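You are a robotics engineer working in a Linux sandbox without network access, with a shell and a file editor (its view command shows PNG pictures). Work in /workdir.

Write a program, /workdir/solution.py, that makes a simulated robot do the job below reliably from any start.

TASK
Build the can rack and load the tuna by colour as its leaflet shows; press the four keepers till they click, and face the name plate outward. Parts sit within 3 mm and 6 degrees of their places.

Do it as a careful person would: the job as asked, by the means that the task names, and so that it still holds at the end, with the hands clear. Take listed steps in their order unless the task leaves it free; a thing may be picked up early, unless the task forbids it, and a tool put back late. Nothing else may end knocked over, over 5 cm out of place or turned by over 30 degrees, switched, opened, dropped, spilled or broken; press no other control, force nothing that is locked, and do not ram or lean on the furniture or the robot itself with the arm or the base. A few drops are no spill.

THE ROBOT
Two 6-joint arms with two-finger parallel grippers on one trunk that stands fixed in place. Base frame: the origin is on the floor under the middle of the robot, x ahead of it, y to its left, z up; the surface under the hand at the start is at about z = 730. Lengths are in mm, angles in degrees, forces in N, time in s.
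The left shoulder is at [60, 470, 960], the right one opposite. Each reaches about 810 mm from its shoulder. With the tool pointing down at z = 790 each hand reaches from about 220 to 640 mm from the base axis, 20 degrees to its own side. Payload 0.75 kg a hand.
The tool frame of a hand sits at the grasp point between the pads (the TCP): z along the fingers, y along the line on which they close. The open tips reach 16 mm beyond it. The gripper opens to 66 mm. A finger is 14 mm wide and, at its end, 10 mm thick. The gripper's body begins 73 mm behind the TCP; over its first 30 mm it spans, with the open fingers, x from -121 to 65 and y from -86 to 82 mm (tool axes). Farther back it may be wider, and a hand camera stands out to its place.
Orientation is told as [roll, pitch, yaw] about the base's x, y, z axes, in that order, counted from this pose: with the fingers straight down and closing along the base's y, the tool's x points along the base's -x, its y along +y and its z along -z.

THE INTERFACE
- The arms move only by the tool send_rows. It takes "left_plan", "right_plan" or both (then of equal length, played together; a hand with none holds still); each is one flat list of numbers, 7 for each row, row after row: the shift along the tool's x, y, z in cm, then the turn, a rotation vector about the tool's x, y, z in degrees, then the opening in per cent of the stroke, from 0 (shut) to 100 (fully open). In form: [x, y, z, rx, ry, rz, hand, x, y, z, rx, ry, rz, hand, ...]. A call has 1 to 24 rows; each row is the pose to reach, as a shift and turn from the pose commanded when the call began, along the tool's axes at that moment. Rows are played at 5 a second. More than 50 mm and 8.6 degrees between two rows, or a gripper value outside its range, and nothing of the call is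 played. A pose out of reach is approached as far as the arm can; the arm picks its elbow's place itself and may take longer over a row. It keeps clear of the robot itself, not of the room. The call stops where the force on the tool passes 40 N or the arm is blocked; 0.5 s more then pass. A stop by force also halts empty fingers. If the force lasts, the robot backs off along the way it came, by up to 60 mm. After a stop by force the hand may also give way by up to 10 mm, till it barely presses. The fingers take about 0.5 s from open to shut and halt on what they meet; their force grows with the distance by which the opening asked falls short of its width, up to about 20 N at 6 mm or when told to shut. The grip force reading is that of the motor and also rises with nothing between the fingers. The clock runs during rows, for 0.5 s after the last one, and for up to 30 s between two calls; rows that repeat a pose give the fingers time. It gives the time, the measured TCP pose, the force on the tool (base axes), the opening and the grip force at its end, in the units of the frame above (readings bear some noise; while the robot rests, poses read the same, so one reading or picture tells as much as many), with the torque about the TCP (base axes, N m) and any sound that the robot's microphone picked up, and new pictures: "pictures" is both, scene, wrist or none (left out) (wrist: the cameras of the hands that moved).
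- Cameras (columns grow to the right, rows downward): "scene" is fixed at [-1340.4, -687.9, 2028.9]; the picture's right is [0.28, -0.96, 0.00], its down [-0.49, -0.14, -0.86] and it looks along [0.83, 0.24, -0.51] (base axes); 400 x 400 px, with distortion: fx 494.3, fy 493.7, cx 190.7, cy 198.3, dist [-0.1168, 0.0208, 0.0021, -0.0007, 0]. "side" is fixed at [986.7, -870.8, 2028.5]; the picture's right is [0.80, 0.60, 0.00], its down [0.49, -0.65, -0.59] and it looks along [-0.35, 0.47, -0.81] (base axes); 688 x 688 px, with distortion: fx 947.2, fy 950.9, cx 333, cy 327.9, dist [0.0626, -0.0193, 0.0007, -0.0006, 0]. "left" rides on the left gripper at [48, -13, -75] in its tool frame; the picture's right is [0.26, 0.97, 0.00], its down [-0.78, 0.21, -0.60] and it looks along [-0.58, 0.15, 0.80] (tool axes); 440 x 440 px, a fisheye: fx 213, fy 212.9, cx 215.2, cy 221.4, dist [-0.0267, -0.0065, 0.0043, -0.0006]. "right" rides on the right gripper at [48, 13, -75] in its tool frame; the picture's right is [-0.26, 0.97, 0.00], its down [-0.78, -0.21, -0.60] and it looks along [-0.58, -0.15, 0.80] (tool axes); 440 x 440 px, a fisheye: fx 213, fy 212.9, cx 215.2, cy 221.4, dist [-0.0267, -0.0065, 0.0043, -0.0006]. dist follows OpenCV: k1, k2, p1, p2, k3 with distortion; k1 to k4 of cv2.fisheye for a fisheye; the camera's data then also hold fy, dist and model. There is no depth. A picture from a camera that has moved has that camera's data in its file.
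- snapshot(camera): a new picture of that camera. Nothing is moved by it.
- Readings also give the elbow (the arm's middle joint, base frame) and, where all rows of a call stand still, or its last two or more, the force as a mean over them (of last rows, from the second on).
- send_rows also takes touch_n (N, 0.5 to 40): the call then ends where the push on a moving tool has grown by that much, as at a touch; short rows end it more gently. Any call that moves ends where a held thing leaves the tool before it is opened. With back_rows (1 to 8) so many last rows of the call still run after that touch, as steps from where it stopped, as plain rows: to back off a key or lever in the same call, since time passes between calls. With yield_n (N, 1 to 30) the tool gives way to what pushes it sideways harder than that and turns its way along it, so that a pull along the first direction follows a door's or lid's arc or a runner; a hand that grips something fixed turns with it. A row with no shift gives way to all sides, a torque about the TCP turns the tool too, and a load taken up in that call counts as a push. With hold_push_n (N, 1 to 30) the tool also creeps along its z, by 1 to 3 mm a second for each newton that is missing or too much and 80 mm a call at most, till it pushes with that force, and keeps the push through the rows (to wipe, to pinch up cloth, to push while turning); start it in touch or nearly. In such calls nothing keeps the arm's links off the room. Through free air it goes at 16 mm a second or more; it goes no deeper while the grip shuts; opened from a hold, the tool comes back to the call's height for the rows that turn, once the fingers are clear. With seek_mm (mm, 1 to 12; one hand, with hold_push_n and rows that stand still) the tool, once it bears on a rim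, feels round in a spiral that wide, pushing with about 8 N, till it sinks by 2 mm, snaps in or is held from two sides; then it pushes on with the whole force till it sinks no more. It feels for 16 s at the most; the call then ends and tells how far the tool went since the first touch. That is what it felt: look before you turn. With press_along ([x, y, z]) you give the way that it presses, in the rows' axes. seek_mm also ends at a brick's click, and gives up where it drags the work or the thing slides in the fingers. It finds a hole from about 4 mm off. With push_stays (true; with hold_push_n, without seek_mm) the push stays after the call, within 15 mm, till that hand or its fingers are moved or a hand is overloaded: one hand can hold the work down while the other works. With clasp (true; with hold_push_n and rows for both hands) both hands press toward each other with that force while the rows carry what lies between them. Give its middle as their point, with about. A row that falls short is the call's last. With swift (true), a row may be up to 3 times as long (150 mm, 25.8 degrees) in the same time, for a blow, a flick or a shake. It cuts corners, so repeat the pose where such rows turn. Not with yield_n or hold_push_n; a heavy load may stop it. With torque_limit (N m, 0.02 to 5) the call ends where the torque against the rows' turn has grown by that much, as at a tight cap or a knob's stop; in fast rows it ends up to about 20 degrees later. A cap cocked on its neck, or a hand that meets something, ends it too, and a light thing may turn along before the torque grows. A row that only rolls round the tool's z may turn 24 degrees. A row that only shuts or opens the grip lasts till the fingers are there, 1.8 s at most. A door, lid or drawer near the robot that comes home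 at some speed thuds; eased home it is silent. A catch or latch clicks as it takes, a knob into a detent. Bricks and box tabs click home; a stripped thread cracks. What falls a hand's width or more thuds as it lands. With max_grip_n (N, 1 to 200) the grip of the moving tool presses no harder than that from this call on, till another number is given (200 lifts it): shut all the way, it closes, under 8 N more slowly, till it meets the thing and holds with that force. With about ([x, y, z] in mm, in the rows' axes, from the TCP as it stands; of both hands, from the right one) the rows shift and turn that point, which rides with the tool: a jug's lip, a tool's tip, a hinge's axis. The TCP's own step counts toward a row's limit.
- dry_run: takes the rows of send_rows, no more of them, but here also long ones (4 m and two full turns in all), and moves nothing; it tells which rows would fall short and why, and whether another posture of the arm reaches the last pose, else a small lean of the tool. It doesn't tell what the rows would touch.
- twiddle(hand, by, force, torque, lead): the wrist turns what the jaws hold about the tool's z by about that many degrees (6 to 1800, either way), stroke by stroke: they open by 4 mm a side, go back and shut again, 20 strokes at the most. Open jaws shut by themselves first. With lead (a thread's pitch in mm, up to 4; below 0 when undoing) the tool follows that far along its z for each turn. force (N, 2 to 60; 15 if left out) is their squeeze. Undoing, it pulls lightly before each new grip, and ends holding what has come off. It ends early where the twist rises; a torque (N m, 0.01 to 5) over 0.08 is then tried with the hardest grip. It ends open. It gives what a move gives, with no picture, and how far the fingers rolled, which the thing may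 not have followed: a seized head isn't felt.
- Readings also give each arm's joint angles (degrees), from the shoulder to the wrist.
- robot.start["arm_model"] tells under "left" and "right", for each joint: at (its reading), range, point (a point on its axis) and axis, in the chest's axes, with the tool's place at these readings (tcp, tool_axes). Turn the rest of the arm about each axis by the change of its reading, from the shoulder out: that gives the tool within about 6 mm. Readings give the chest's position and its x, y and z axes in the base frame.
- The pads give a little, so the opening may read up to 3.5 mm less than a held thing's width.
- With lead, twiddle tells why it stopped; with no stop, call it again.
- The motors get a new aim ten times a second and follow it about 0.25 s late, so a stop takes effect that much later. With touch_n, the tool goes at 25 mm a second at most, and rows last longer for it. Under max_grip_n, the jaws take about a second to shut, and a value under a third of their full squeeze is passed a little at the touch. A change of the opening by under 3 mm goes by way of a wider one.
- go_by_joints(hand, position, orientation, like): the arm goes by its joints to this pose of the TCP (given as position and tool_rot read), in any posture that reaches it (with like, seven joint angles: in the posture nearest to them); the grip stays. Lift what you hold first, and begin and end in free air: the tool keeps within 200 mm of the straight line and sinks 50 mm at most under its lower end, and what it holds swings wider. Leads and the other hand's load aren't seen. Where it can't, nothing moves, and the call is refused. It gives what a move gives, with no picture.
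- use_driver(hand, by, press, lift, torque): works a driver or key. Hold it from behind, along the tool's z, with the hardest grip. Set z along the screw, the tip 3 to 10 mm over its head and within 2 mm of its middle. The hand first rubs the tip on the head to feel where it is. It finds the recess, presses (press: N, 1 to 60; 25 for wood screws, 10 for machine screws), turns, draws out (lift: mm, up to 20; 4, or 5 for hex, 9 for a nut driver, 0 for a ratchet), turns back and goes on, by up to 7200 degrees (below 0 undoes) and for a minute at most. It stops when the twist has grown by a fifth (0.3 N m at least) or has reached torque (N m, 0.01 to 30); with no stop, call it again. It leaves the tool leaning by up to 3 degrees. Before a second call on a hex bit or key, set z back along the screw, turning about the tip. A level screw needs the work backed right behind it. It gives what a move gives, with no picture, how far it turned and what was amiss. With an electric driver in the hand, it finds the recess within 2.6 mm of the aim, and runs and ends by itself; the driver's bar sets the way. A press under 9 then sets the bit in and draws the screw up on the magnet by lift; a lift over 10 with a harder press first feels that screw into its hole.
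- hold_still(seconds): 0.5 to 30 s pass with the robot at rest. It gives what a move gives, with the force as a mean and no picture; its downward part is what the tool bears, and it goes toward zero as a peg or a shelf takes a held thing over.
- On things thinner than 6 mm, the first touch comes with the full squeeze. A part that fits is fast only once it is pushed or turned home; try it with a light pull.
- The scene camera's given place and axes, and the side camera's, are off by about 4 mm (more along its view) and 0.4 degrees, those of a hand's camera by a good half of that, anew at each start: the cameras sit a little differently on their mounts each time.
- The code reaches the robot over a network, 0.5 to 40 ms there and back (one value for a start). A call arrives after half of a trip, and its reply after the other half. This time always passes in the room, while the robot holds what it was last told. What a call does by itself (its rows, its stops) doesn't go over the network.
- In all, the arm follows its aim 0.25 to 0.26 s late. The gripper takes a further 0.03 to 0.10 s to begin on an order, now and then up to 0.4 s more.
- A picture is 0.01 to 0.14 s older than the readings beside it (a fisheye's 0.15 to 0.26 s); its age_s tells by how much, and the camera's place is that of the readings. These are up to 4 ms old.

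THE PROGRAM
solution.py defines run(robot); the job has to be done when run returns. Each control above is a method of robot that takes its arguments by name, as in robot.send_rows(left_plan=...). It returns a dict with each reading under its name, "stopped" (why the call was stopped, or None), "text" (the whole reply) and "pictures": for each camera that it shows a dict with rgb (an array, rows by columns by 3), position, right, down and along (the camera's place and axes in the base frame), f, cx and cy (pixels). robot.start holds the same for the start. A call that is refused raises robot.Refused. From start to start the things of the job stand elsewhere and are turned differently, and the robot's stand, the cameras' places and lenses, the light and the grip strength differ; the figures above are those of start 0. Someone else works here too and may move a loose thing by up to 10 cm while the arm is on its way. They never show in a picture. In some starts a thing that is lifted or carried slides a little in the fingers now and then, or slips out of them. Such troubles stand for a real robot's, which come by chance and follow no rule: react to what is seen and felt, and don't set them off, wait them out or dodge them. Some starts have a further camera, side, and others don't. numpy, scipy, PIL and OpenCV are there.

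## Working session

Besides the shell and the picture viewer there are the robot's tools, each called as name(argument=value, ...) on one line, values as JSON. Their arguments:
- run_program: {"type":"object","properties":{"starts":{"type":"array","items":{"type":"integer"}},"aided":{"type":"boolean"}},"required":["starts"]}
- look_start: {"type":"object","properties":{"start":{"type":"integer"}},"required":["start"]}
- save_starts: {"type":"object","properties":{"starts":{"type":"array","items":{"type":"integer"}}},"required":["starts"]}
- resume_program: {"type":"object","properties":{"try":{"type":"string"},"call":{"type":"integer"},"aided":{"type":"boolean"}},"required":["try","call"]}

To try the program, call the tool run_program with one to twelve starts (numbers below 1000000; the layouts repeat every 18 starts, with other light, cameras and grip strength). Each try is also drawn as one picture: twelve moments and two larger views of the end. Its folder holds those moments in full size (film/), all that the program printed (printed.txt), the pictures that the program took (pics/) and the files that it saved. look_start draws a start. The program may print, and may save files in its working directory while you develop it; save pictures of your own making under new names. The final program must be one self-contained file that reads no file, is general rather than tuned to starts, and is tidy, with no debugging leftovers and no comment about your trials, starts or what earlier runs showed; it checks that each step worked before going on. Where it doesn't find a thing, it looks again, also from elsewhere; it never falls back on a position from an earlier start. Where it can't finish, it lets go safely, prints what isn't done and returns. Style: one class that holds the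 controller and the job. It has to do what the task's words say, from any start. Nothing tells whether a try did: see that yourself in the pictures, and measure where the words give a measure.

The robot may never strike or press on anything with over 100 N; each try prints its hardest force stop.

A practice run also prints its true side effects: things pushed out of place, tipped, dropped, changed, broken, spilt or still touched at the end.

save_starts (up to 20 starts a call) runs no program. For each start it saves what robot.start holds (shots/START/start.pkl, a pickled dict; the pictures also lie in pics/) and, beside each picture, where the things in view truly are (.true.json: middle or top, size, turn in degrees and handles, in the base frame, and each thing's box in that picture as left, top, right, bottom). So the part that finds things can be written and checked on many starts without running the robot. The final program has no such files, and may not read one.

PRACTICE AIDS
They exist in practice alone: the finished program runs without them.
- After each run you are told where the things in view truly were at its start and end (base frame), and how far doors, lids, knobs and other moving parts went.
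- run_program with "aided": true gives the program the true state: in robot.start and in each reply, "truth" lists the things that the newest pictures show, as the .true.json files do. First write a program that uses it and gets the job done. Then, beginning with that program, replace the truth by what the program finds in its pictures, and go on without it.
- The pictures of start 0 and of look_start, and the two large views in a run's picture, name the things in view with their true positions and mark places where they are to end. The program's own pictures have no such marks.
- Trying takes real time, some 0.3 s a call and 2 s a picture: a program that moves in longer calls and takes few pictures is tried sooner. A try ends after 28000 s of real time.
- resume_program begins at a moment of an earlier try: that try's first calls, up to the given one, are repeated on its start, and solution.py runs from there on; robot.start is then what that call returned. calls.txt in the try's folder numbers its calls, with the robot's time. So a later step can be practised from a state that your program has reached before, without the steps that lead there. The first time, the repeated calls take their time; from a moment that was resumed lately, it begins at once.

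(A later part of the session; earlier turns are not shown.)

```bash
cd /workdir; cat src/j1_belief.py src/j2_drive.py
```

```text
# ---------------------------------------------------------------- the job

JOINT_ERROR = (0.7, 0.7, 0.9, 2.0, 1.5, 1.3)  # one sigma of what the joints' readings hide
WOBBLE = np.repeat([0.7, 0.18], 3)  # of what is left at the tool, which changes with the posture
FIT_ERROR = np.repeat([0.2, 0.15], 3)
PASS = 3.5  # the least that it costs to pass a part from hand to hand
SLACKS = ((0.4, 0.6), (3, 6), (7, 20))
TOUR = [((-110, 0), 35, 0), ((-60, -280), 10, 0), ((-120, -430), 15, 0), ((100, -420), 15, 0), ((100, -210), 15, 0),
        ((100, 270), 15, 0), ((-80, 280), 10, 0)]  # spots of the mat, with the tilt and heading of the look
ROUND = [((x, y), tilt, heading) for tilt, heading in ((25, -40), (10, 0), (30, 40)) for y in (0, -240, -460, 240, 440) for x in (-100, 100)]


class Job:
    """Keeps one Kalman filter of the arms' hidden errors and the parts' poses, drives the arms, builds the rack.

    Arms and parts are bodies: each has a pose `local` to its `parent` and a `slot` in the covariance.
    """

    def __init__(self, robot):
        self.robot = robot
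        self.random = np.random.default_rng(0)
        self.cov = np.zeros((0, 0))
        self.kinds = {kind.name: kind for kind in (plinth_kind(), side_kind(), rod_kind(), can_kind(), keeper_kind(), plate_kind())}
        self.parts = []
        self.fixtures = [Record(shape=furniture(), parent=None, local=np.eye(4))]
        self.plinth = self.mat = None
        self.unexplored = np.zeros((0, 4))  # balls beside the mat, in its frame, where no picture has shown free space
        self.places = leaflet()
        self.clicks = 0
        self.arms = [self.take_arm(name) for name in ('left', 'right')]

    # ------------------------------------------------------------ what is believed

    def allot(self, sigma):
        n = len(self.cov)
        self.cov = np.pad(self.cov, (0, 6))
        self.cov[n:, n:] = np.diag(np.square(sigma))
        return slice(n, n + 6)

    def take_arm(self, name):
        start = self.robot.start
        arm = new_arm(start, name)
        vars(arm).update(slot=self.allot(WOBBLE), joint_slot=self.allot(JOINT_ERROR), local=np.eye(4), offsets=np.zeros(6),
                         q=angles(arm, tool_pose(start, name)), way=np.zeros(6), trim=np.zeros(6), aim=None, in_step=False, readings=start[name + '_joint angles'],
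                         side=1 if name == 'left' else -1, grip=OPEN, width=start[name + '_width'], load=None,
                         mount=stated_mount(start, name), balance=np.ones(3, np.float32))
        self.calibrate(arm, start['pictures'][name])
        return arm

    def calibrate(self, arm, picture):
        """Correct the camera's place on the hand by where it sees the open fingers."""
        at = inv(arm.mount)
        root = spread(np.eye(4), (2.5, 2.5, 3.5), 0.2, at[:3, 3])
        fit = fit_shape(new_view(picture), finger_outline(arm.width, arm.side), at, root @ root.T)
        arm.calibrated = fit.share > 0.75
        if arm.calibrated:
            arm.mount = inv(fit.at)

    def hand_at(self, arm, q):
        """Where the tool truly is when the joints read q."""
        return chain(arm, q + arm.offsets)[0] @ arm.local

    def joints(self, arm, tool):
        return angles(arm, tool @ inv(arm.local)) - arm.offsets

    def where(self, body):
        if body is None:
            return np.eye(4)
        return self.hand_at(body, body.q) if body in self.arms else self.where(body.parent) @ body.local

    def sway(self, body, point):
        """The step of the body at this point for each unit of the filter's state."""
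        if body is None:
            return np.zeros((6, len(self.cov)))
        at = self.where(body)
        steps = self.sway(None if body in self.arms else body.parent, point)
        steps[:, body.slot] = spread(at, 1, 1, point)
        if body in self.arms:
            steps[:, body.joint_slot] = spread(pose(at[:3, 3]), 1, 1, point) @ jacobian(body, body.q + body.offsets)
        return steps

    def believe(self, part, parent, at, shift, angle, frame=None):
        """Begin anew with a part: it is at `at`, give or take so much along and about the frame's axes."""
        local = inv(self.where(parent)) @ at
        part.parent, part.local = parent, pose(local[:3, 3], turn(turn_vector(local)))
        self.cov[part.slot] = self.cov[:, part.slot] = 0
        self.loosen(part, shift, angle, frame)

    def loosen(self, part, shift, angle, frame=None):
        root = spread(np.eye(4) if frame is None else inv(self.where(part)) @ frame, shift, angle, np.zeros(3))
        self.cov[part.slot, part.slot] += root @ root.T

    def add_part(self, kind, at, shift, angle):
        part = Record(slot=self.allot(np.zeros(6)), kind=kind, shape=kind.shape, colour=None, place=None, share=0.0, misses=0, failures=0, tried=[], inspected=False, lost=False, handled=False, home=None)
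        self.believe(part, None, at, shift, angle, pose(at[:3, 3]))
        self.parts.append(part)
        return part

    def things(self, *skipped):
        """Shape and pose of all that is known to stand or lie about."""
        return [(body.shape, self.where(body)) for body in self.fixtures + self.parts if body not in skipped and body.parent not in self.arms]

    def picture(self, arm):
        reply = self.robot.snapshot(camera=arm.name)
        self.listen(reply)
        view = new_view(reply['pictures'][arm.name])
        hide_fingers(view, arm.mount, arm.width)
        if self.mat:
            spots = apply(inv(self.camera(arm)) @ self.where(self.mat), self.mat.kind.spots)
            rows, cols = cells(view, project(view, spots))
            rgb = view.rgb[rows, cols][view.free[rows, cols] & ~hidden(spots, self.screens(arm, self.mat))] + 1
            if len(rgb) > 40:
                greener = rgb[np.argsort(rgb[:, 1] / rgb[:, 0])][int(0.5 * len(rgb)):int(0.85 * len(rgb))]
                arm.balance = MAT_RGB / np.median(greener, axis=0)
        view.arm, view.rgb = arm, view.rgb * arm.balance
        if self.mat:
            self.unexplored = self.unexplored[~bare(view, apply(inv(self.camera(arm)), self.clutter()[:-1, :3]))]
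        return view

    def clutter(self):
        """Balls where other people's things may stand."""
        return np.vstack([moved(self.where(self.mat), self.unexplored), np.zeros(4)])

    def camera(self, arm):
        return self.where(arm) @ arm.mount

    def screens(self, arm, part):
        """What may hide the part from this arm's camera, in the camera's frame."""
        other, back = self.other(arm), inv(self.camera(arm))
        things = self.things(part) + [(hand_shape(round(other.width)), self.where(other))]
        things += [(hand.load.shape, self.where(hand.load)) for hand in self.arms if hand.load not in (None, part)]
        return [(shape, back @ at) for shape, at in things]

    def other(self, arm):
        return self.arms[arm is self.arms[0]]

    def match(self, view, part):
        """Fit the part where it is expected."""
        camera, at = self.camera(view.arm), self.where(part)
        slope = np.kron(np.eye(2), camera[:3, :3].T) @ (self.sway(part, at[:3, 3]) - self.sway(view.arm, at[:3, 3]))
        expected, at = slope @ self.cov @ slope.T + np.diag(FIT_ERROR ** 2), inv(camera) @ at
        fit = fit_shape(view, part.shape, at, expected, self.screens(view.arm, part))
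        vars(fit).update(step=gap(fit.at, at), slope=slope, expected=expected, state=self.cov)
        if part.kind.grasps and np.linalg.norm(fit.step[:3]) > 15 and self.taken(part.kind, camera @ fit.at, part):
            fit.merit = 0.0
        return fit

    def observe(self, view, part, slacks=((0, 0),)):
        """Find the part and learn from that. None: it is out of view; False: it isn't there.

        While its fit is poor, each of the slacks (mm, degrees) is tried by which it may have slid, in the fingers or where it lies.
        """
        before, fits = self.cov, []
        for shift, angle in slacks:
            self.cov = before.copy()
            if part.parent in self.arms:
                grip = self.where(part.parent) @ pose(PAD)
                self.loosen(part, np.multiply(shift, (1, 0.2, 1)), np.multiply(angle, (0.2, 1, 0.2)), grip)
            else:
                self.loosen(part, np.multiply(shift, (1, 1, 0.5)), np.multiply(angle, (0.3, 0.3, 0.4)), pose(self.where(part)[:3, 3]))
            fits.append(self.match(view, part))
            fits[-1].merit -= 0.07 * (len(fits) - 1) + (fits[-1].seen < part.kind.least)
            if fits[0].seen < part.kind.least or fits[-1].merit > part.kind.sure + 0.1:
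                break
        fit = max(fits, key=lambda fit: fit.merit)
        if fit.merit < part.kind.match:
            self.cov = fits[0].state
            return None if fits[0].seen < part.kind.least else False
        gain = fit.state @ fit.slope.T @ np.linalg.inv(fit.expected)
        step, cov = gain @ fit.step, fit.state - gain @ (fit.expected - fit.cov) @ gain.T
        self.cov, part.share = (cov + cov.T) / 2, fit.share
        for body in self.arms + self.parts:
            body.local = body.local @ pose(step[body.slot][:3], turn(step[body.slot][3:]))
        for arm in self.arms:
            arm.offsets = arm.offsets + step[arm.joint_slot]
        return True

    # ------------------------------------------------------------ driving the arms

    def listen(self, reply):
        """Count the clicks; after a pop, any of the keepers may have come loose."""
        for line in reply['text'].splitlines():
            if line.startswith('heard'):
                self.clicks += 'snap' in line or 'click' in line
                for place in self.places if 'pop' in line else ():
                    place.unlatched = place.name == 'keeper'

    def read(self, reply):
        """Take in a call's readings; a hand that has moved has a new wobble. False if a part was dropped."""
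        self.listen(reply)
        for arm in self.arms:
            q = angles(arm, tool_pose(reply, arm.name))
            moved_by = np.abs(q - arm.q).max()
            if moved_by > 0.3:
                kept = 0.9 * np.exp(-moved_by / 40)
                arm.local = nudged(np.eye(4), kept * gap(arm.local, np.eye(4)))
                self.cov[arm.slot] *= kept
                self.cov[:, arm.slot] *= kept
                self.cov[arm.slot, arm.slot] += np.diag(WOBBLE ** 2) * (1 - kept ** 2)
            arm.q, arm.width, arm.readings = q, reply[arm.name + '_width'], reply[arm.name + '_joint angles']
        emptied = [arm for arm in self.arms if arm.load and arm.grip == 0 and arm.width < 0.4 * arm.load.width]
        for arm in emptied:
            self.lose(arm)
        return not emptied

    def aim_for(self, arm, q, push):
        """What to command so that the joints read q while the tool pushes with this force."""
        sag, play = lag(arm, q)
        tool = chain(arm, q)[0]
        if arm.load:
            sag = sag + give(arm, q, -arm.load.kind.weight * Z, apply(tool @ arm.load.local, arm.load.kind.centre))
        return chain(arm, q - sag + arm.way * play + arm.trim + give(arm, q, push, apply(tool, PAD)))[0]

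    def synchronise(self, arm):
        """Rows count from the pose last commanded, which is unknown at the start and after a stop."""
        arm.way = np.zeros(6)
        aim = self.aim_for(arm, arm.q, 0 * Z)
        told = Rotation.from_matrix(aim[:3, :3] @ DOWN).as_euler('xyz', degrees=True)
        with contextlib.suppress(self.robot.Refused):
            reply = self.robot.go_by_joints(hand=arm.name, position=aim[:3, 3].tolist(), orientation=told.tolist(),
                                            like=list(arm.readings))
            arm.in_step = not reply['stopped']
            self.read(reply)
        arm.aim = aim if arm.in_step else chain(arm, arm.q)[0]

    def play(self, arm, aims):
        """Send tool poses as rows, long steps in parts. False if a call was stopped, fell short or dropped a part."""
        aims = [aim for a, b in zip([arm.aim, *aims], aims) for aim in between(a, b, 48, 8.3)]
        for first in range(0, len(aims), 24):
            batch = aims[first:first + 24]
            steps, arm.aim = [inv(arm.aim) @ aim for aim in batch], batch[-1]
            rows = [float(x) for step in steps for x in (*step[:3, 3] / 10, *turn_vector(step), 100 * arm.grip / OPEN)]
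            reply = self.robot.send_rows(**{arm.name + '_plan': rows})
            halted = reply['stopped'] or 'out of reach' in reply['text']
            arm.in_step = arm.in_step and not halted
            if not self.read(reply) or halted:
                return False
        return True

    def drive(self, arm, path, pushes=None):
        """Go through these readings of the joints, allowing for sag and friction. Free moves trim that allowance."""
        if not arm.in_step:
            self.synchronise(arm)
        if not all(usable(q) for q in path) or np.abs(np.diff([arm.q, *path], axis=0)).max() > 40:
            return False
        before = now = arm.q
        aims = []
        for q, push in zip(path, np.zeros((len(path), 3)) if pushes is None else pushes):
            moving = np.abs(q - now) > 0.04
            arm.way, now = np.where(moving, np.sign(q - now), arm.way), np.where(moving, q, now)
            aims.append(self.aim_for(arm, q, push))
        if not self.play(arm, aims + aims[-1:]):
            return False
        if pushes is not None:
            return True
        if np.abs(path[-1] - arm.q).max() > 4:
            arm.in_step = False
            return False
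        followed = (arm.q - before) * arm.way > 0.1
        arm.trim += followed * np.clip(path[-1] - arm.q, -0.5, 0.5) * (0.15, 0.25, 0.25, 0.1, 0.1, 0.1)
        return True

    def glide(self, arm, tool, speed=12.0):
        """Take the tool to this pose on a straight line, by `speed` mm a row."""
        return self.drive(arm, [self.joints(arm, stop) for stop in between(self.where(arm), tool, speed, speed / 3)])

    def set_grip(self, arm, width):
        arm.grip = min(width, OPEN)
        if not arm.in_step:
            self.synchronise(arm)
        self.play(arm, [arm.aim] * 2)

    def balls(self, arm, q, width):
        """Balls that fill the hand and the forearm."""
        tool, origins, _ = chain(arm, q + arm.offsets)
        forearm = np.column_stack([origins[2] + np.outer(np.arange(6) / 5, origins[4] - origins[2]), np.full(6, 42)])
        return np.vstack([moved(tool @ arm.local, hand_balls(round(width))), forearm])

    def laden_balls(self, arm, q):
        balls = self.balls(arm, q, arm.width)
        return np.vstack([balls, moved(self.hand_at(arm, q) @ arm.load.local, arm.load.kind.balls)]) if arm.load else balls

    def route(self, arm, goal):
        """Corners of a free way through joint space, or None. It keeps high above the mat if it can."""
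        things, other = self.things(), np.vstack([self.laden_balls(self.other(arm), self.other(arm).q), self.clutter()])
        up = np.array([0, -1, 0.3, 0, 0, 0])

        def spaces(q):
            balls = self.laden_balls(arm, q)
            return np.array([room(balls, things), 0.6 * apart(balls, other), min(balls[:, 2] - balls[:, 3]) - TABLE - 75])

        def free(corners, heeded):
            if any(strain(q) == np.inf for q in corners[1:-1]):
                return False
            path = paced(arm, corners, 18)
            gone = 14.0 * np.arange(len(path))[:, None]
            needed = np.minimum(22, np.minimum(ends[0] + 0.15 * gone, ends[1] + 0.15 * gone[::-1]) - 3)
            return all((spaces(path[k]) > needed[k])[:heeded].all() for k in self.random.permutation(len(path)))

        def retreats(q):
            stops = [self.joints(arm, self.hand_at(arm, q) @ pose(-back * Z)) for back in (50, 100)]
            return [[]] + [[stop] for stop in stops + [q + by * up for by in (6, 12, 20, 32)] if np.abs(stop - q).max() < 45]

        ends = spaces(arm.q), spaces(goal)
        vias = [a + b for a, b in itertools.product(retreats(arm.q), retreats(goal))]
        vias += [[(arm.q + goal) / 2 + by * up] for by in (6, 12, 20, 32)]
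        vias.sort(key=lambda via: len(paced(arm, [arm.q, *via, goal], 31)))
        vias += [[q + 15 * up + self.random.normal(size=6) * (12, 10, 15, 15, 15, 15) for q in (arm.q, goal)] for _ in range(60)]
        ways = [[arm.q, *via, goal] for via in vias]
        return next((way for heeded, count in ((3, 40), (2, None)) for way in ways[:count] if free(way, heeded)), None)

    def travel(self, arm, tool, park_other=True):
        """Take the tool to this pose through free air."""
        goal, other = self.joints(arm, tool), self.other(arm)
        if not usable(goal):
            return False
        if park_other and apart(self.laden_balls(arm, goal), self.laden_balls(other, other.q)) < 90:
            self.park(other)
        corners = self.route(arm, goal)
        if corners is None and park_other and self.park(other):
            corners = self.route(arm, goal)
        return corners is not None and self.drive(arm, paced(arm, corners, 31))

    def park(self, arm):
        tool = pose((400, 400 * arm.side, 1010), DOWN)
        return np.abs(self.joints(arm, tool) - arm.q).max() < 5 or self.travel(arm, tool, False)

    def settle(self, arm, tool, within, there=False):
        """Go to the pose, unless nearly `there`, and again while the fingertips rest farther than this from it."""
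        for attempt in range(3):
            if (attempt or there) and np.linalg.norm(apply(self.where(arm), PAD) - apply(tool, PAD)) < within:
                break
            if not self.glide(arm, tool):
                return False
        return True
```

```bash
cd /workdir; cat src/j3_find.py src/j4_plan.py
```

```text
    # ------------------------------------------------------------ finding the parts

    def viewpoint(self, arm, target, distance, sight):
        """Cost and tool pose for a look at the target, as nearly along `sight` as the arm allows."""
        options = []
        for tilt, heading, roll in itertools.product(range(0, 61, 10), range(-80, 81, 20), range(-180, 180, 30)):
            axes = turn(Z * heading) @ turn(-Y * tilt) @ DOWN
            off = np.degrees(np.arccos(min(1, axes[:, 2] @ sight)))
            if off < 45 and (tilt or not heading):
                tool = pose(target - distance * axes[:, 2], axes @ turn(Z * roll) @ turn(Y * 12)) @ pose(-arm.mount[:3, 3])
                q = self.joints(arm, tool)
                options.append((off + 10 * strain(q) + 0.06 * np.abs(q - arm.q).max(), q, tool))
        things, clutter = self.things(), self.clutter()
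        for cost, q, tool in sorted(options, key=lambda option: option[0]):
            if cost < np.inf and room(balls := self.balls(arm, q, OPEN), things) > 25 and apart(balls, clutter) > 15:
                return cost, tool
        return np.inf, None

    def look_at(self, target, distance, tilt=20, heading=0, arms=None):
        """A view of the target by the empty hand that gets there best, or None."""
        sight = turn(Z * heading) @ turn(-Y * tilt) @ -Z
        options = [(*self.viewpoint(arm, target, distance, sight), arm) for arm in arms or self.arms if not arm.load]
        for cost, tool, arm in sorted(options, key=lambda option: option[0] - 0.02 * option[2].side * target[1]):
            arm.grip = OPEN
            if tool is not None and self.travel(arm, tool):
                return self.picture(arm)
        return None

    def floor(self, places, anywhere=True):
        """The height of the ground at these places; nan where no part is looked for, on the mat or anywhere near it."""
        if self.mat is None:
            return np.full(len(places), TABLE + MAT)
        places = np.column_stack([places[:, :2], np.full(len(places), TABLE)])
        on_mat = apply(inv(self.where(self.mat)), places)[:, :2]
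        x, y = (np.abs(on_mat) - self.mat.shape.corners[-1, :2]).T
        beside = anywhere & (x < np.where(on_mat[:, 0] < 0, 30, 90)) & (y < 170)
        heights = np.where(np.maximum(x, y) < 0, TABLE + MAT, np.where(beside, TABLE, np.nan))
        if self.plinth in self.parts:
            inside = np.abs(apply(inv(self.where(self.plinth)), places)[:, :2]) < self.plinth.shape.corners[-1, :2]
            heights[inside.all(axis=1)] += 20 if anywhere else np.nan
        return heights

    def taken(self, kind, at, itself=None):
        """Whether a part there would lie inside one that is known."""
        others = [part for part in self.parts if part not in (self.mat, itself) and not part.lost]
        things, middle = [(part.shape, self.where(part)) for part in others], apply(at, kind.shape.middle)
        things += [(stand.shape, self.where(stand)) for stand in self.fixtures if stand.parent in others and stand.parent.kind is not kind]
        twins = [apply(self.where(part), kind.shape.middle) for part in others if part.kind is kind]
        return (room(moved(at, kind.balls), things) < -5 or room(np.array([[*middle, 0]]), things) < 1
                or any(np.linalg.norm(twin - middle) < 20 for twin in twins))

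    def candidates(self, view, kind, way, doubt):
        """Fits, best first, of parts of this kind that the view shows whole: 'standing', 'lying' any way or 'tumbled'."""
        camera, screens, fits = self.camera(view.arm), self.screens(view.arm, None), []
        root = np.kron(np.eye(2), camera[:3, :3].T) * np.r_[4, 4, doubt[0], doubt[1], doubt[1], 150 / kind.shape.radius]
        if kind.shape.look == 'dark':
            view = masked(view, [(self.mat.kind.rim, inv(camera) @ self.where(self.mat))])
        unknown = masked(view, [(part.shape, inv(camera) @ self.where(part)) for part in self.parts if part.kind.grasps and not part.lost])
        floor, tumbled = functools.partial(self.floor, anywhere=way != 'standing'), way == 'tumbled'
        for rest in {'standing': kind.rests[:1], 'lying': kind.rests, 'tumbled': kind.rests[bool(kind.stand):]}[way]:
            for rough, twin in itertools.product(sweep(unknown, kind.shape, rest, camera, floor, 2 * kind.count + 8, tumbled), kind.twins):
                rough, at = rough @ twin, inv(camera) @ rough @ twin
                if self.taken(kind, rough) or in_view(view, kind.shape, at, screens) < 0.55:
                    continue
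                stand = [(kind.stand, at)] if kind.stand and rest is kind.rests[0] else []
                fit = fit_shape(view, kind.shape, at, root @ root.T, screens + stand)
                if fit.seen < kind.least or fit.paint < kind.paint or fit.weakest < 0.3 or (kind.name == 'rod' and not fit.whole):
                    continue
                fit.colour = label_colour(view, kind, fit.at, screens + stand) if kind.colours else None
                fit.at, fit.stands = camera @ fit.at, bool(stand)
                if not tumbled:
                    fit.at = pose((*fit.at[:2, 3], rough[2, 3]), turn(Z * yaw_of(fit.at[:3, :3] @ rough[:3, :3].T)) @ rough[:3, :3])
                if fit.merit > kind.sure + 0.07 * tumbled + 0.2 * (fit.colour == 'white') and (fit.colour or not kind.colours):
                    fits.append(fit)
        return sorted(fits, key=lambda fit: -fit.merit - 0.3 * fit.weakest)

    def discover(self, view, kind, way):
        """Add the parts of this kind that the view shows and that are not known yet."""
        found, doubt = [], (10, 7) if way == 'tumbled' else kind.doubt
        for fit in self.candidates(view, kind, 'lying' if way == 'standing' and not kind.stand else way, doubt):
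            if not self.taken(kind, fit.at) and len(found) < kind.count:
                part = self.add_part(kind, fit.at, (8, 8, doubt[0]), (doubt[1], doubt[1], 4))
                part.colour = fit.colour
                if fit.stands:
                    self.fixtures.append(Record(shape=kind.stand, parent=part, local=np.eye(4)))
                if self.observe(view, part):
                    found.append(part)
                else:
                    self.forget(part)
        return found + self.discover(view, kind, way) if found and self.lacking([kind.name]) else found

    def forget(self, part):
        self.parts = [other for other in self.parts if other is not part]
        self.fixtures = [fixture for fixture in self.fixtures if fixture.parent is not part]

    def recognise(self, view):
        """Learn from all known things in the view; a loose part that is missed twice running is forgotten."""
        for part in list(self.parts):
            seen = self.observe(view, part) if part.parent not in self.arms else None
            at = inv(self.camera(view.arm)) @ self.where(part)
            plain = seen is False and in_view(view, part.shape, at, self.screens(view.arm, part)) > 0.8 and np.linalg.norm(at[:3, 3]) < 340
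            part.misses = 0 if seen else part.misses + plain
            if part.misses >= 2 and not (part.place or part.lost or part.parent in self.arms) and part not in (self.plinth, self.mat):
                self.forget(part)

    def find_plinth(self, near):
        """Look for the plinth round this place; what stands on it is believed to go with it. The view that shows it, or None."""
        kind, known = self.kinds['plinth'], self.parts
        for x, y in ((0, 0), (-60, 0), (60, 0), (0, -120), (0, 120), (0, -240), (0, 240), (-120, 0)):
            view = self.look_at(np.array([near[0] + x, near[1] + y, TABLE + MAT]), 300, 10)
            self.parts = [part for part in known if not self.plinth or self.plinth not in (part, part.parent)]
            fits = self.candidates(view, kind, 'lying', (10, 3)) if view else []
            self.parts = known
            if fits:
                self.plinth = self.plinth or self.add_part(kind, fits[0].at, 0, 0)
                self.believe(self.plinth, None, fits[0].at, (15, 15, 0.5), (0.15, 0.15, 4), pose(fits[0].at[:3, 3]))
                if self.observe(view, self.plinth):
                    return view
        return None

    def lay_mat(self, view):
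        """The mat lies across the table, somewhere under the plinth."""
        self.mat = self.add_part(mat_kind(), pose((*self.where(self.plinth)[:2, 3], TABLE + MAT)), (35, 20, 0.5), (0.1, 0.1, 1.5))
        self.fixtures.append(Record(shape=surroundings(), parent=self.mat, local=np.eye(4)))
        self.observe(view, self.mat)
        spots = np.mgrid[-200:300:20, -600:-200:20, 23:124:20, 14:15].reshape(4, -1).T
        self.unexplored = spots[(spots[:, 0] > 190) | (spots[:, 1] < -430)]

    def lacking(self, names):
        return [self.kinds[name] for name in names if sum(part.kind.name == name for part in self.parts) < self.kinds[name].count]

    def look_over(self, spot, tilt, heading, kinds, way):
        """Look at a spot of the mat for parts of these kinds."""
        view = self.look_at(apply(self.where(self.mat), (*spot, 0)), 280, tilt, heading)
        if view:
            self.recognise(view)
            for kind in kinds:
                self.discover(view, kind, way)

    def inspect(self, part):
        """Find a loose part anew from close by, however it lies now; failing that, look round its place."""
        kind, target = part.kind, apply(self.where(part), part.shape.middle)
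        looks = [(110 + 1.4 * kind.shape.radius, 30, 0), (280, 10, 0)] + [(280, 30, -50), (280, 30, 50), (380, 10, 0)] * part.lost
        self.leave_stand(part)
        for number, (distance, tilt, heading) in enumerate(looks):
            view = self.look_at(target, distance, tilt, heading)
            if view:
                self.forget(part)
                self.recognise(view)
                found = self.discover(view, kind, 'lying')
                found = found or self.discover(view, kind, 'tumbled') if part.lost and part.handled and number < 4 else found
                found = [new for new in found if kind.name != 'can' or new.colour == part.colour]
                for new in sorted(found, key=lambda new: np.linalg.norm(apply(self.where(new), kind.shape.middle) - target))[:1]:
                    if part.lost or np.linalg.norm(apply(self.where(new), kind.shape.middle) - target) < 25:
                        vars(new).update(tried=part.tried, handled=part.handled, inspected=not (part.lost and number),
                                         failures=part.failures + (number and not part.lost))
                        return
        self.forget(part)

    def leave_stand(self, part):
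        for fixture in self.fixtures:
            if fixture.parent is part:
                fixture.parent, fixture.local = self.mat, inv(self.where(self.mat)) @ self.where(part)

    def check(self, arm, part, *marks):
        """Take a picture and learn from it, first where the marks are. Whether the part was seen."""
        view = self.picture(arm)
        for mark in marks:
            self.loosen(mark, (0.15, 0.15, 0), 0.1 if mark.place else (0, 0, 0.03))
            mark.misses = (mark.misses + 1) * (self.observe(view, mark) is False)
        return self.observe(view, part, SLACKS)

    # ------------------------------------------------------------ choosing grasps

    def stations(self, arm, part, at, grasps, skews, lenience=0.0):
        """For each grasp, the cheapest way for the arm to hold the part at `at`, or in a pose like it."""
        kind, things = part.kind, self.things(part)
        exact = at @ kind.symmetries @ np.array([grasp.tool for grasp in grasps])[:, None]
        outward = unit(np.cross(Z, np.einsum('...ji,...j', exact[..., :3, :3], exact[..., :3, 3] - arm.shoulder)))
        slants = turns(outward[:, :, None] * skews[:, :1] + skews[:, 1:3] @ (X, Z))
        slants[..., :3, 3] = -0.12 * np.abs(skews[:, 1:2]) * Z
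        tools = exact[:, :, None] @ pose(PAD) @ slants @ pose(-PAD)
        qs = self.joints(arm, np.stack([tools, tools @ pose(-45 * Z), pose(kind.lift * Z) @ tools], axis=-3))
        costs = strain(qs[..., 0, :], lenience) + skews[:, 3] + 1 + tools[..., 2, 2] + 0.002 * np.abs(qs[..., 0, :] - arm.q).max(axis=-1)
        costs[(tools[..., 2, 2] > -0.15) | np.isinf(strain(qs, lenience + 2).sum(axis=-1)) | (np.ptp(qs, axis=-2).max(axis=-1) > 40)] = np.inf
        costs += [grasp.cost + twist(kind, grasp.tool, tool) for grasp, tool in zip(grasps, tools)]
        found = []
        for grasp, tool, q, cost in sorted(zip(grasps, tools, qs, costs), key=lambda entry: entry[3].min()):
            best = Record(cost=min([option.cost for option in found], default=np.inf) + 9, grasp=None)
            for k in zip(*np.unravel_index(np.argsort(cost, axis=None)[:60], cost.shape)):
                if cost[k] + 1.2 >= best.cost:
                    break
                for play in np.minimum((22, 15, 10, 6), OPEN - grasp.width):
                    balls = np.vstack([self.balls(arm, stop, grasp.width + play) for stop in (*q[k], q[k][:2].mean(axis=0))])
                    space = room(balls, things, 12)
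                    if space > 3 or space < play / -2:
                        break
                if space > 0.5 - lenience / 2:
                    total = cost[k] + 4 / (max(space, 0) + 1) + 6 / play + max(0, 8 - apart(balls, self.clutter())) / 2
                    if total < best.cost:
                        best = Record(cost=total, arm=arm, part=part, grasp=grasp, symmetry=kind.symmetries[k[0]], play=play, tool=inv(at) @ tool[k])
            found += [best] if best.grasp else []
        return found

    def meeting(self, kind, giver, given, taken, things):
        """The cheapest way to pass a part from the giver's grasp to the other hand's in the air; or None."""
        taker, grips = self.other(giver), kind.symmetries @ taken.tool
        lines = (given.tool - grips)[:, :3] @ (0, 0, -200, 1) * giver.side
        wide = np.linalg.norm(lines, axis=1)
        if wide.max() < 220:
            return None
        level = turns(unit(np.cross(lines, Y)) * np.degrees(np.arccos(unit(lines)[:, 1:2].clip(-1, 1))))
        ats = turns(np.outer(range(0, 360, 30), Y))[:, None] @ level
        ats[..., :3, 3] = (min(self.where(self.plinth)[0, 3] - 70, 470), 0, 950) - (ats @ grips @ (*PAD, 1))[..., :3]
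        costs, qs = np.where(wide < 220, np.inf, (400 - wide) / 150), []
        for arm, tools, grasp in ((giver, ats @ given.tool, given), (taker, ats @ grips, taken)):
            near, far = self.joints(arm, np.array([tools, tools @ pose(-55 * Z)]))
            costs = costs + (strain(near) + strain(far)) / 2 + twist(kind, grasp.tool, tools)
            costs[np.abs(near - far).max(axis=-1) > 35] = np.inf
            qs.append(near)
        costs += 0.002 * np.abs(qs[0] - giver.q).max(axis=-1)
        held, best = moved(given.tool, hand_balls(round(given.width + 12))), Record(cost=np.inf)
        for n in np.argsort(costs.min(axis=0)):
            k = costs[:, n].argmin(), n
            if costs[k] + 2.4 >= best.cost:
                break
            space = min(apart(held, moved(grips[n] @ pose(-back * Z), hand_balls(round(taken.width + 16)))) for back in (0, 20))
            cost = costs[k] + 2 + 12 / (space + 1) if space > 4 else np.inf
            if cost < best.cost:
                balls = [self.balls(giver, qs[0][k], OPEN), self.balls(taker, qs[1][k], OPEN), moved(ats[k], kind.balls)]
                if room(np.vstack(balls), things) > 20:
                    best = Record(cost=cost, arm=taker, grasp=taken, symmetry=kind.symmetries[n], play=16, tool=grips[n], at=ats[k])
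        return best if best.cost < np.inf else None

    def as_held(self, part):
        return Record(number=-1, tool=inv(part.local), width=part.width, cost=0.0)

    def plan(self, parts, place):
        """A chain of steps that takes one of the parts to the place: the hold, passes, the setting down. Or None."""
        return self.cheapest(parts, self.goal(place), 0.0) or self.cheapest(parts, self.goal(place), 3.0)

    def cheapest(self, parts, goal, lenience):
        part, kind = parts[0], parts[0].kind
        ends = [end for arm in self.arms for end in self.stations(arm, part, goal, kind.grasps, kind.setting, lenience)]
        if part.parent in self.arms:
            starts = [Record(cost=0.0, arm=part.parent, part=part, grasp=self.as_held(part))]
            for end in self.stations(part.parent, part, goal, [starts[0].grasp], kind.setting, 3.0):
                end.cost += 4 * part.refused - 2
                ends.append(end)
        else:
            stood = [fixture.parent for fixture in self.fixtures]
            starts = [start for part in parts for arm in self.arms for start in
                      self.stations(arm, part, self.where(part), kind.grasps, kind.taking if part in stood else LOOSE, lenience)]
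            for start in starts:
                tried = start.part.tried.count((start.arm.name, start.grasp.number))
                start.cost += 3 * (tried + start.part.failures + 1 - start.part.share)
        return self.search(part, starts, ends) if starts and ends else None

    def search(self, part, starts, ends):
        """Best-first search for the cheapest chain from a start to an end. A pass is worked out when its turn comes."""
        kind, things, order = part.kind, self.things(), itertools.count()
        endings, reached, queue = {(end.arm.name, id(end.grasp)): end for end in ends}, set(), []

        def enqueue(chain, arm, grasp, pending):
            ending = endings.get((arm.name, id(grasp)), Record(cost=np.inf))
            hope = min(ending.cost, *(end.cost + PASS * (1 + (end.arm is arm)) for end in ends))
            heapq.heappush(queue, (sum(step.cost for step in chain) + PASS * pending + hope, next(order), chain, arm, grasp, pending))

        for start in starts:
            enqueue([start], start.arm, start.grasp, False)
        while queue:
            _, _, chain, arm, grasp, pending = heapq.heappop(queue)
            key = arm and (arm.name, id(grasp))
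            if key is None:
                return chain
            if key in reached:
                continue
            if pending:
                step = self.meeting(kind, chain[-1].arm, chain[-1].grasp, grasp, things)
                if step:
                    step.cost += grasp.cost + 3 * part.tried.count((arm.name, grasp.number))
                    enqueue([*chain, step], arm, grasp, False)
                continue
            reached.add(key)
            if key in endings:
                whole = [*chain, endings[key]]
                heapq.heappush(queue, (sum(step.cost for step in whole), next(order), whole, None, None, False))
            for taken in kind.grasps if len(chain) < 4 else ():
                enqueue(chain, self.other(arm), taken, True)
        return None
```

```bash
cd /workdir; cat src/j5_skills.py src/j6_job.py
```

```text
    # ------------------------------------------------------------ handling the parts

    def goal(self, place):
        """Where a place is; one that rests on another goes with that one's part."""
        if place.base and place.base.part:
            return self.where(place.base.part) @ inv(place.base.local) @ place.local
        return self.where(self.plinth) @ place.local

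    def grab(self, part, step):
        """Bring the hand to the part, correcting by sight, and shut it. Whether it holds the part."""
        arm, grasp, first, giver = step.arm, step.grasp, self.where(part), part.parent
        offered = giver in self.arms

        def tool(back):
            return unrolled(part.kind, self.where(part), first) @ step.tool @ pose(-back * Z)

        def sighted(needed):
            seen = self.check(arm, part)
            return part.parent is giver and (offered or (seen if needed else seen is not False))

        near = next(back for back in range(4, 200, 4) if room(moved(tool(back), hand_balls(0)[:66]), [(part.shape, first)]) > 5)
        arm.grip = min(grasp.width + step.play, OPEN)
        if self.travel(arm, tool(max(45, near + 10)), not offered):
            stages = [near] * (near < 32) + [0]
            if (all(sighted(True) and self.settle(arm, tool(back), step.play / 5) for back in stages)
                    and sighted(False) and self.settle(arm, tool(0), min(step.play / 4, 2.5), True)):
                if grasp.dip and not offered:
                    self.drive(arm, [self.joints(arm, tool(-grasp.dip))], [0 * Z])
                at = unrolled(part.kind, self.where(part), first) @ step.symmetry
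                self.set_grip(arm, 0)
                if abs(arm.width + 0.7 - grasp.width) < min(3.5, 0.6 * grasp.width):
                    self.take_up(arm, part, grasp, at)
                    return True
                self.set_grip(arm, max(arm.width, grasp.width) + step.play)
            self.back_off(arm, 45)
        part.tried.append((arm.name, grasp.number))
        return False

    def take_up(self, arm, part, grasp, at):
        """From now on the part, which was at `at` before the fingers shut, rides with this hand."""
        hand = self.where(arm)
        self.leave_stand(part)
        self.believe(part, arm, hand @ squared(inv(hand) @ at, grasp.tool), (1.5, 0.4, 1.5), (1, 2, 1), hand @ pose(PAD))
        arm.load, part.width, part.handled, part.lost, part.refused = part, grasp.width, True, False, 0

    def back_off(self, arm, distance):
        """Draw the hand back along its fingers, or as far as the arm allows."""
        return any(self.glide(arm, self.where(arm) @ pose(-share * distance * Z), 15) for share in (1, 0.7, 0.4))

    def holds(self, arm, *marks):
        """Whether the hand still holds its part; a picture tells how."""
        if arm.load:
            self.check(arm, arm.load, *marks)
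        return arm.load is not None

    def lose(self, arm):
        """The hand's part has slipped out; it is to be looked for below."""
        part, arm.load = arm.load, None
        below = pose((*apply(self.where(part), part.shape.middle)[:2], TABLE + MAT), yaw=yaw_of(self.where(part)))
        self.believe(part, None, below @ part.kind.rests[-1], 20, 20)
        part.lost, part.tried = True, []

    def pick(self, step):
        arm, part = step.arm, step.part
        if self.grab(part, step):
            part.home = inv(self.where(self.mat)) @ self.where(part)
            self.glide(arm, shifted(self.where(arm), part.kind.lift * Z), 8)
            self.holds(arm)
        else:
            part.lost, part.failures = True, part.failures + 1

    def hand_over(self, part, step):
        """Pass the part to the other hand in the air."""
        giver, taker, width = part.parent, step.arm, part.width
        offer = step.at @ inv(part.local)
        if apart(self.laden_balls(giver, self.joints(giver, offer)), self.laden_balls(taker, taker.q)) < 60:
            self.park(taker)
        if self.travel(giver, offer, False) and self.holds(giver) and self.grab(part, step):
            giver.load = None
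            self.set_grip(giver, width + 12)
            self.back_off(giver, 60)
            self.park(giver)
            self.holds(taker)
        elif giver.load:
            part.failures += 0.5
            self.park(taker)

    def put(self, part, place, step):
        """Carry the part over its place, line it up by sight and seat it. Whether it sits."""
        arm, kind, first = part.parent, part.kind, part.local
        marks = [self.plinth] + [other.part for other in self.places if other.part and other.name in ('side', 'rod')]

        def tool(by):
            return self.goal(place) @ by @ step.tool @ first @ inv(unrolled(kind, part.local, first))

        def lined_up(by):
            for _ in range(3):
                if not (self.glide(arm, tool(by)) and self.holds(arm, *marks)):
                    return False
                if np.linalg.norm(apply(self.where(arm), PAD) - apply(tool(by), PAD)) < 2.5:
                    break
            return True

        def hovering():
            return self.travel(arm, tool(pose((kind.entry + 22) * Z))) and self.holds(arm, *marks)

        if not hovering() or (self.plinth.misses and not (self.check_plinth(arm) and hovering())):
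            return False
        for attempt in range(4):
            way, clicks = seating(kind, attempt), self.clicks
            if not lined_up(way[0]):
                break
            self.seat(arm, [tool(by) for by in way], kind.push)
            for push in (16, 28) if place.name == 'keeper' else ():
                if arm.load and self.clicks == clicks and self.height(part, place) < 7.5:
                    self.seat(arm, [tool(way[-1])], push)
            if not self.holds(arm, *marks):
                break
            aside = kind.rolls * abs(self.offset(part, place)[0][1])
            if self.clicks > clicks or (place.name != 'keeper' and self.height(part, place) < 2.8 and aside < 1.4 + 0.3 * attempt):
                place.unlatched = False
                self.let_go(arm, step.play, 5.0 * (place.name == 'keeper'))
                return True
        if arm.load:
            self.glide(arm, shifted(self.where(arm), (kind.entry + 10) * Z), 8)
        return False

    def check_plinth(self, arm):
        """Clear the view and see whether the plinth is where it was; if not, look for it."""
        self.park(arm)
        middle = self.where(self.plinth)[:3, 3]
        view = self.look_at(middle, 280, 10)
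        return (view and self.observe(view, self.plinth) and self.plinth.share > 0.55) or self.find_plinth(middle) is not None

    def seat(self, arm, tools, push):
        """Go slowly through the tool poses and end by pushing down with this force."""
        stops = [stop for a, b in zip([self.where(arm), *tools], tools) for stop in between(a, b, 1.5, 1.0)]
        ramp = np.linspace(0, 1, int(push / 3) + 3)[1:]
        pushes = np.outer(np.r_[np.zeros(len(stops)), ramp], -push * Z)
        return self.drive(arm, [self.joints(arm, stop) for stop in stops + stops[-1:] * len(ramp)], pushes)

    def offset(self, part, place):
        return misfit(part.kind, inv(self.goal(place)) @ self.where(part))

    def height(self, part, place):
        """How far the part's highest end stands above where it belongs."""
        return apply(inv(self.goal(place)) @ self.where(part), np.outer((1, -1), part.kind.ends))[:, 2].max()

    def let_go(self, arm, play, push=0.0):
        """Ease the hand's push to this force, open it and draw it back."""
        part, arm.load = arm.load, None
        self.drive(arm, [arm.q], [-push * Z])
        self.believe(part, self.plinth, self.where(part), 1.5, 1.5)
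        self.set_grip(arm, part.width + min(play, 12))
        self.back_off(arm, 55)

    def set_down(self, part):
        """Put a held part back where it was, or else on a free spot of the mat."""
        arm, kind, things, mat = part.parent, part.kind, self.things(), self.where(self.mat)
        rests = [*kind.rests[::-1], pose(axes=self.where(part)[:3, :3])]
        rests = [shifted(rest, -apply(rest, kind.shape.corners)[:, 2].min() * Z) for rest in rests]
        spots = sorted(self.mat.kind.spots[::3], key=lambda spot: np.linalg.norm(apply(mat, spot) - self.where(part)[:3, 3]))
        ats = (mat @ pose(spot, yaw=yaw) @ rest for spot in spots for yaw in range(0, 360, 45) for rest in rests)
        clear = (at for at in ats if room(moved(shifted(at, 20 * Z), kind.balls), things) > 19)
        for at in itertools.islice(itertools.chain([mat @ part.home], clear), 400):
            for step in self.stations(arm, part, at, [self.as_held(part)], kind.taking, 3.0):
                way = [at @ by for by in seating(kind, 0)] if at[2, 2] > 0.99 else [at]
                if self.travel(arm, shifted(at, (kind.lift + 5) * Z) @ step.tool) and self.seat(arm, [stop @ step.tool for stop in way], 1.0):
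                    self.let_go(arm, step.play)
                    self.believe(part, None, self.where(part), 3, 3)
                if not arm.load:
                    return

    def sits(self, part, place):
        shift, angle = self.offset(part, place)
        return (np.abs(shift) < (3.5, 2.2 if place.name == 'can' else 2.8, 3.5)).all() and np.linalg.norm(angle) < 5

    def judge(self, arm, part, place):
        """Count the place as filled if the part is seen to sit in it, or was heard to latch."""
        latched = place.name == 'keeper'
        seen = self.check(arm, part, self.plinth)
        for tilt, heading in ((25, 0), (25, 45), (25, -45)):
            if latched or (seen and self.sits(part, place)):
                break
            view = self.look_at(self.goal(place)[:3, 3], 230, tilt, heading)
            if view:
                self.observe(view, self.plinth)
                seen = self.observe(view, part, SLACKS)
        if latched:
            self.believe(part, self.plinth, self.goal(place), 0.7, 1.0)
        if latched or (seen and self.sits(part, place)):
            part.place, place.part = place, part
        else:
            part.place, place.part, part.lost, part.failures = None, None, not seen, part.failures + 1

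    def press(self, place):
        """Push a keeper home with the shut fingertips; one that is home already stays silent."""
        part = place.part
        steps = [step for arm in self.arms for step in self.stations(arm, part, self.goal(place), part.kind.presses, skews(0, 0), 3.0)]
        for step in sorted(steps, key=lambda step: step.cost)[:3]:
            arm, clicks = step.arm, self.clicks
            arm.grip = 0

            def tool(height):
                return self.goal(place) @ pose(height * Z) @ step.tool

            if self.travel(arm, tool(40)):
                self.check(arm, place.base.part, self.plinth, part)
                pressed = self.settle(arm, tool(7), 1.5) and self.seat(arm, [tool(0)], 18)
                borne = np.linalg.norm(self.where(arm)[:3, 3] - tool(0)[:3, 3]) < 9
                self.back_off(arm, 45)
                if self.clicks > clicks or (pressed and borne):
                    place.unlatched = False
                    return

    # ------------------------------------------------------------ the job

    def survey(self):
        """Find the plinth, the mat and the parts on and beside it."""
        view = self.find_plinth((530, -30))
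        if view is None:
            return False
        self.lay_mat(view)
        standing = ['rod', 'side', 'plate', 'can']
        for number, look in enumerate(TOUR + ROUND[:10]):
            if number < len(TOUR) or self.lacking(standing):
                self.look_over(*look, self.lacking(standing) + [self.kinds['keeper']], 'standing')
        return True

    def loose(self, place):
        """The parts that could fill the place; if one of them is in a hand, only that."""
        parts = [part for part in self.parts if part.kind.name == place.name and place.colour in (None, part.colour)]
        return [part for part in parts if part.parent in self.arms] or [part for part in parts if not part.place and part.failures < 9]

    def fetch(self, place, parts):
        """Pick up the part that gets to the place best, or first take a closer look at one."""
        lost, astray = [part for part in parts if part.lost], [part for part in parts if part.handled]
        steps = None if lost else astray and self.plan(astray, place) or self.plan(parts, place)
        if steps is None:
            part = min(lost or parts, key=lambda part: part.failures)
            part.failures += 3 * (not lost)
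            self.inspect(part)
        elif place.name == 'keeper' and not steps[0].part.inspected:
            self.inspect(steps[0].part)
        else:
            self.pick(steps[0])

    def deliver(self, place, part):
        """Take a held part one stage nearer to its place; where that keeps failing, it is set down for a new start."""
        arm, failures, steps = part.parent, part.failures, self.plan([part], place)
        if steps and len(steps) > 2:
            self.hand_over(part, steps[1])
        elif steps and self.put(part, place, steps[1]):
            self.judge(arm, part, place)
        else:
            part.failures, part.refused = part.failures + 1, part.refused + 1
        if arm.load and (steps is None or part.failures // 4 > failures // 4):
            self.set_down(part)

    def fill(self, place):
        """Bring a fitting part to the place, stage by stage, from however things stand."""
        looks = ((look, way) for tour in (TOUR, ROUND) for way in ('lying', 'tumbled') for look in tour)
        for _ in range(30):
            while not (place.part or self.loose(place)) and (search := next(looks, None)):
                self.look_over(*search[0], [self.kinds[place.name]], search[1])
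            parts = self.loose(place)
            if place.part or not parts:
                break
            if parts[0].parent in self.arms:
                self.deliver(place, parts[0])
            else:
                self.fetch(place, parts)
        if all(other.part for other in self.places if other.name == place.name):
            for phantom in [part for part in self.parts if part.kind.name == place.name and not part.place]:
                self.forget(phantom)
        for keeper in self.places:
            if keeper.part and keeper.unlatched:
                self.press(keeper)
        return place.part is not None

    def review(self):
        """Look at the rack from both sides; a part that was seen amiss and never in its place is counted as not done."""
        verdicts = {place.number: [] for place in self.places}
        for y in (-60, 60):
            view = self.look_at(apply(self.where(self.plinth), (-20, y, 60)), 260, 25)
            for place in self.places if view and self.observe(view, self.plinth) else ():
                if place.name in ('can', 'plate'):
                    seen = self.observe(view, place.part, SLACKS)
                    verdicts[place.number] += [] if seen is None else [seen and self.sits(place.part, place)]
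        for place in self.places:
            if verdicts[place.number] and not any(verdicts[place.number]):
                self.judge(view.arm, place.part, place)
        return all(place.part for place in self.places)

    def work(self):
        if self.survey():
            for _ in range(3):
                if not all(self.fill(place) for place in self.places) or self.review():
                    break

    def finish(self):
        """Empty the hands, take them away and tell what is not done."""
        for arm in self.arms:
            if arm.load:
                self.set_down(arm.load)
            self.park(arm)
        undone = [f"{place.colour or ''} {place.name} at {place.local[:2, 3].round().tolist()}".strip()
                  for place in self.places if place.unlatched or not place.part]
        print('Not done: ' + ', '.join(undone) if undone else 'The rack is built and loaded.')


def run(robot):
    job = Job(robot)
    try:
        job.work()
    except robot.Refused as refusal:
        print('A call was refused:', refusal)
    job.finish()
```

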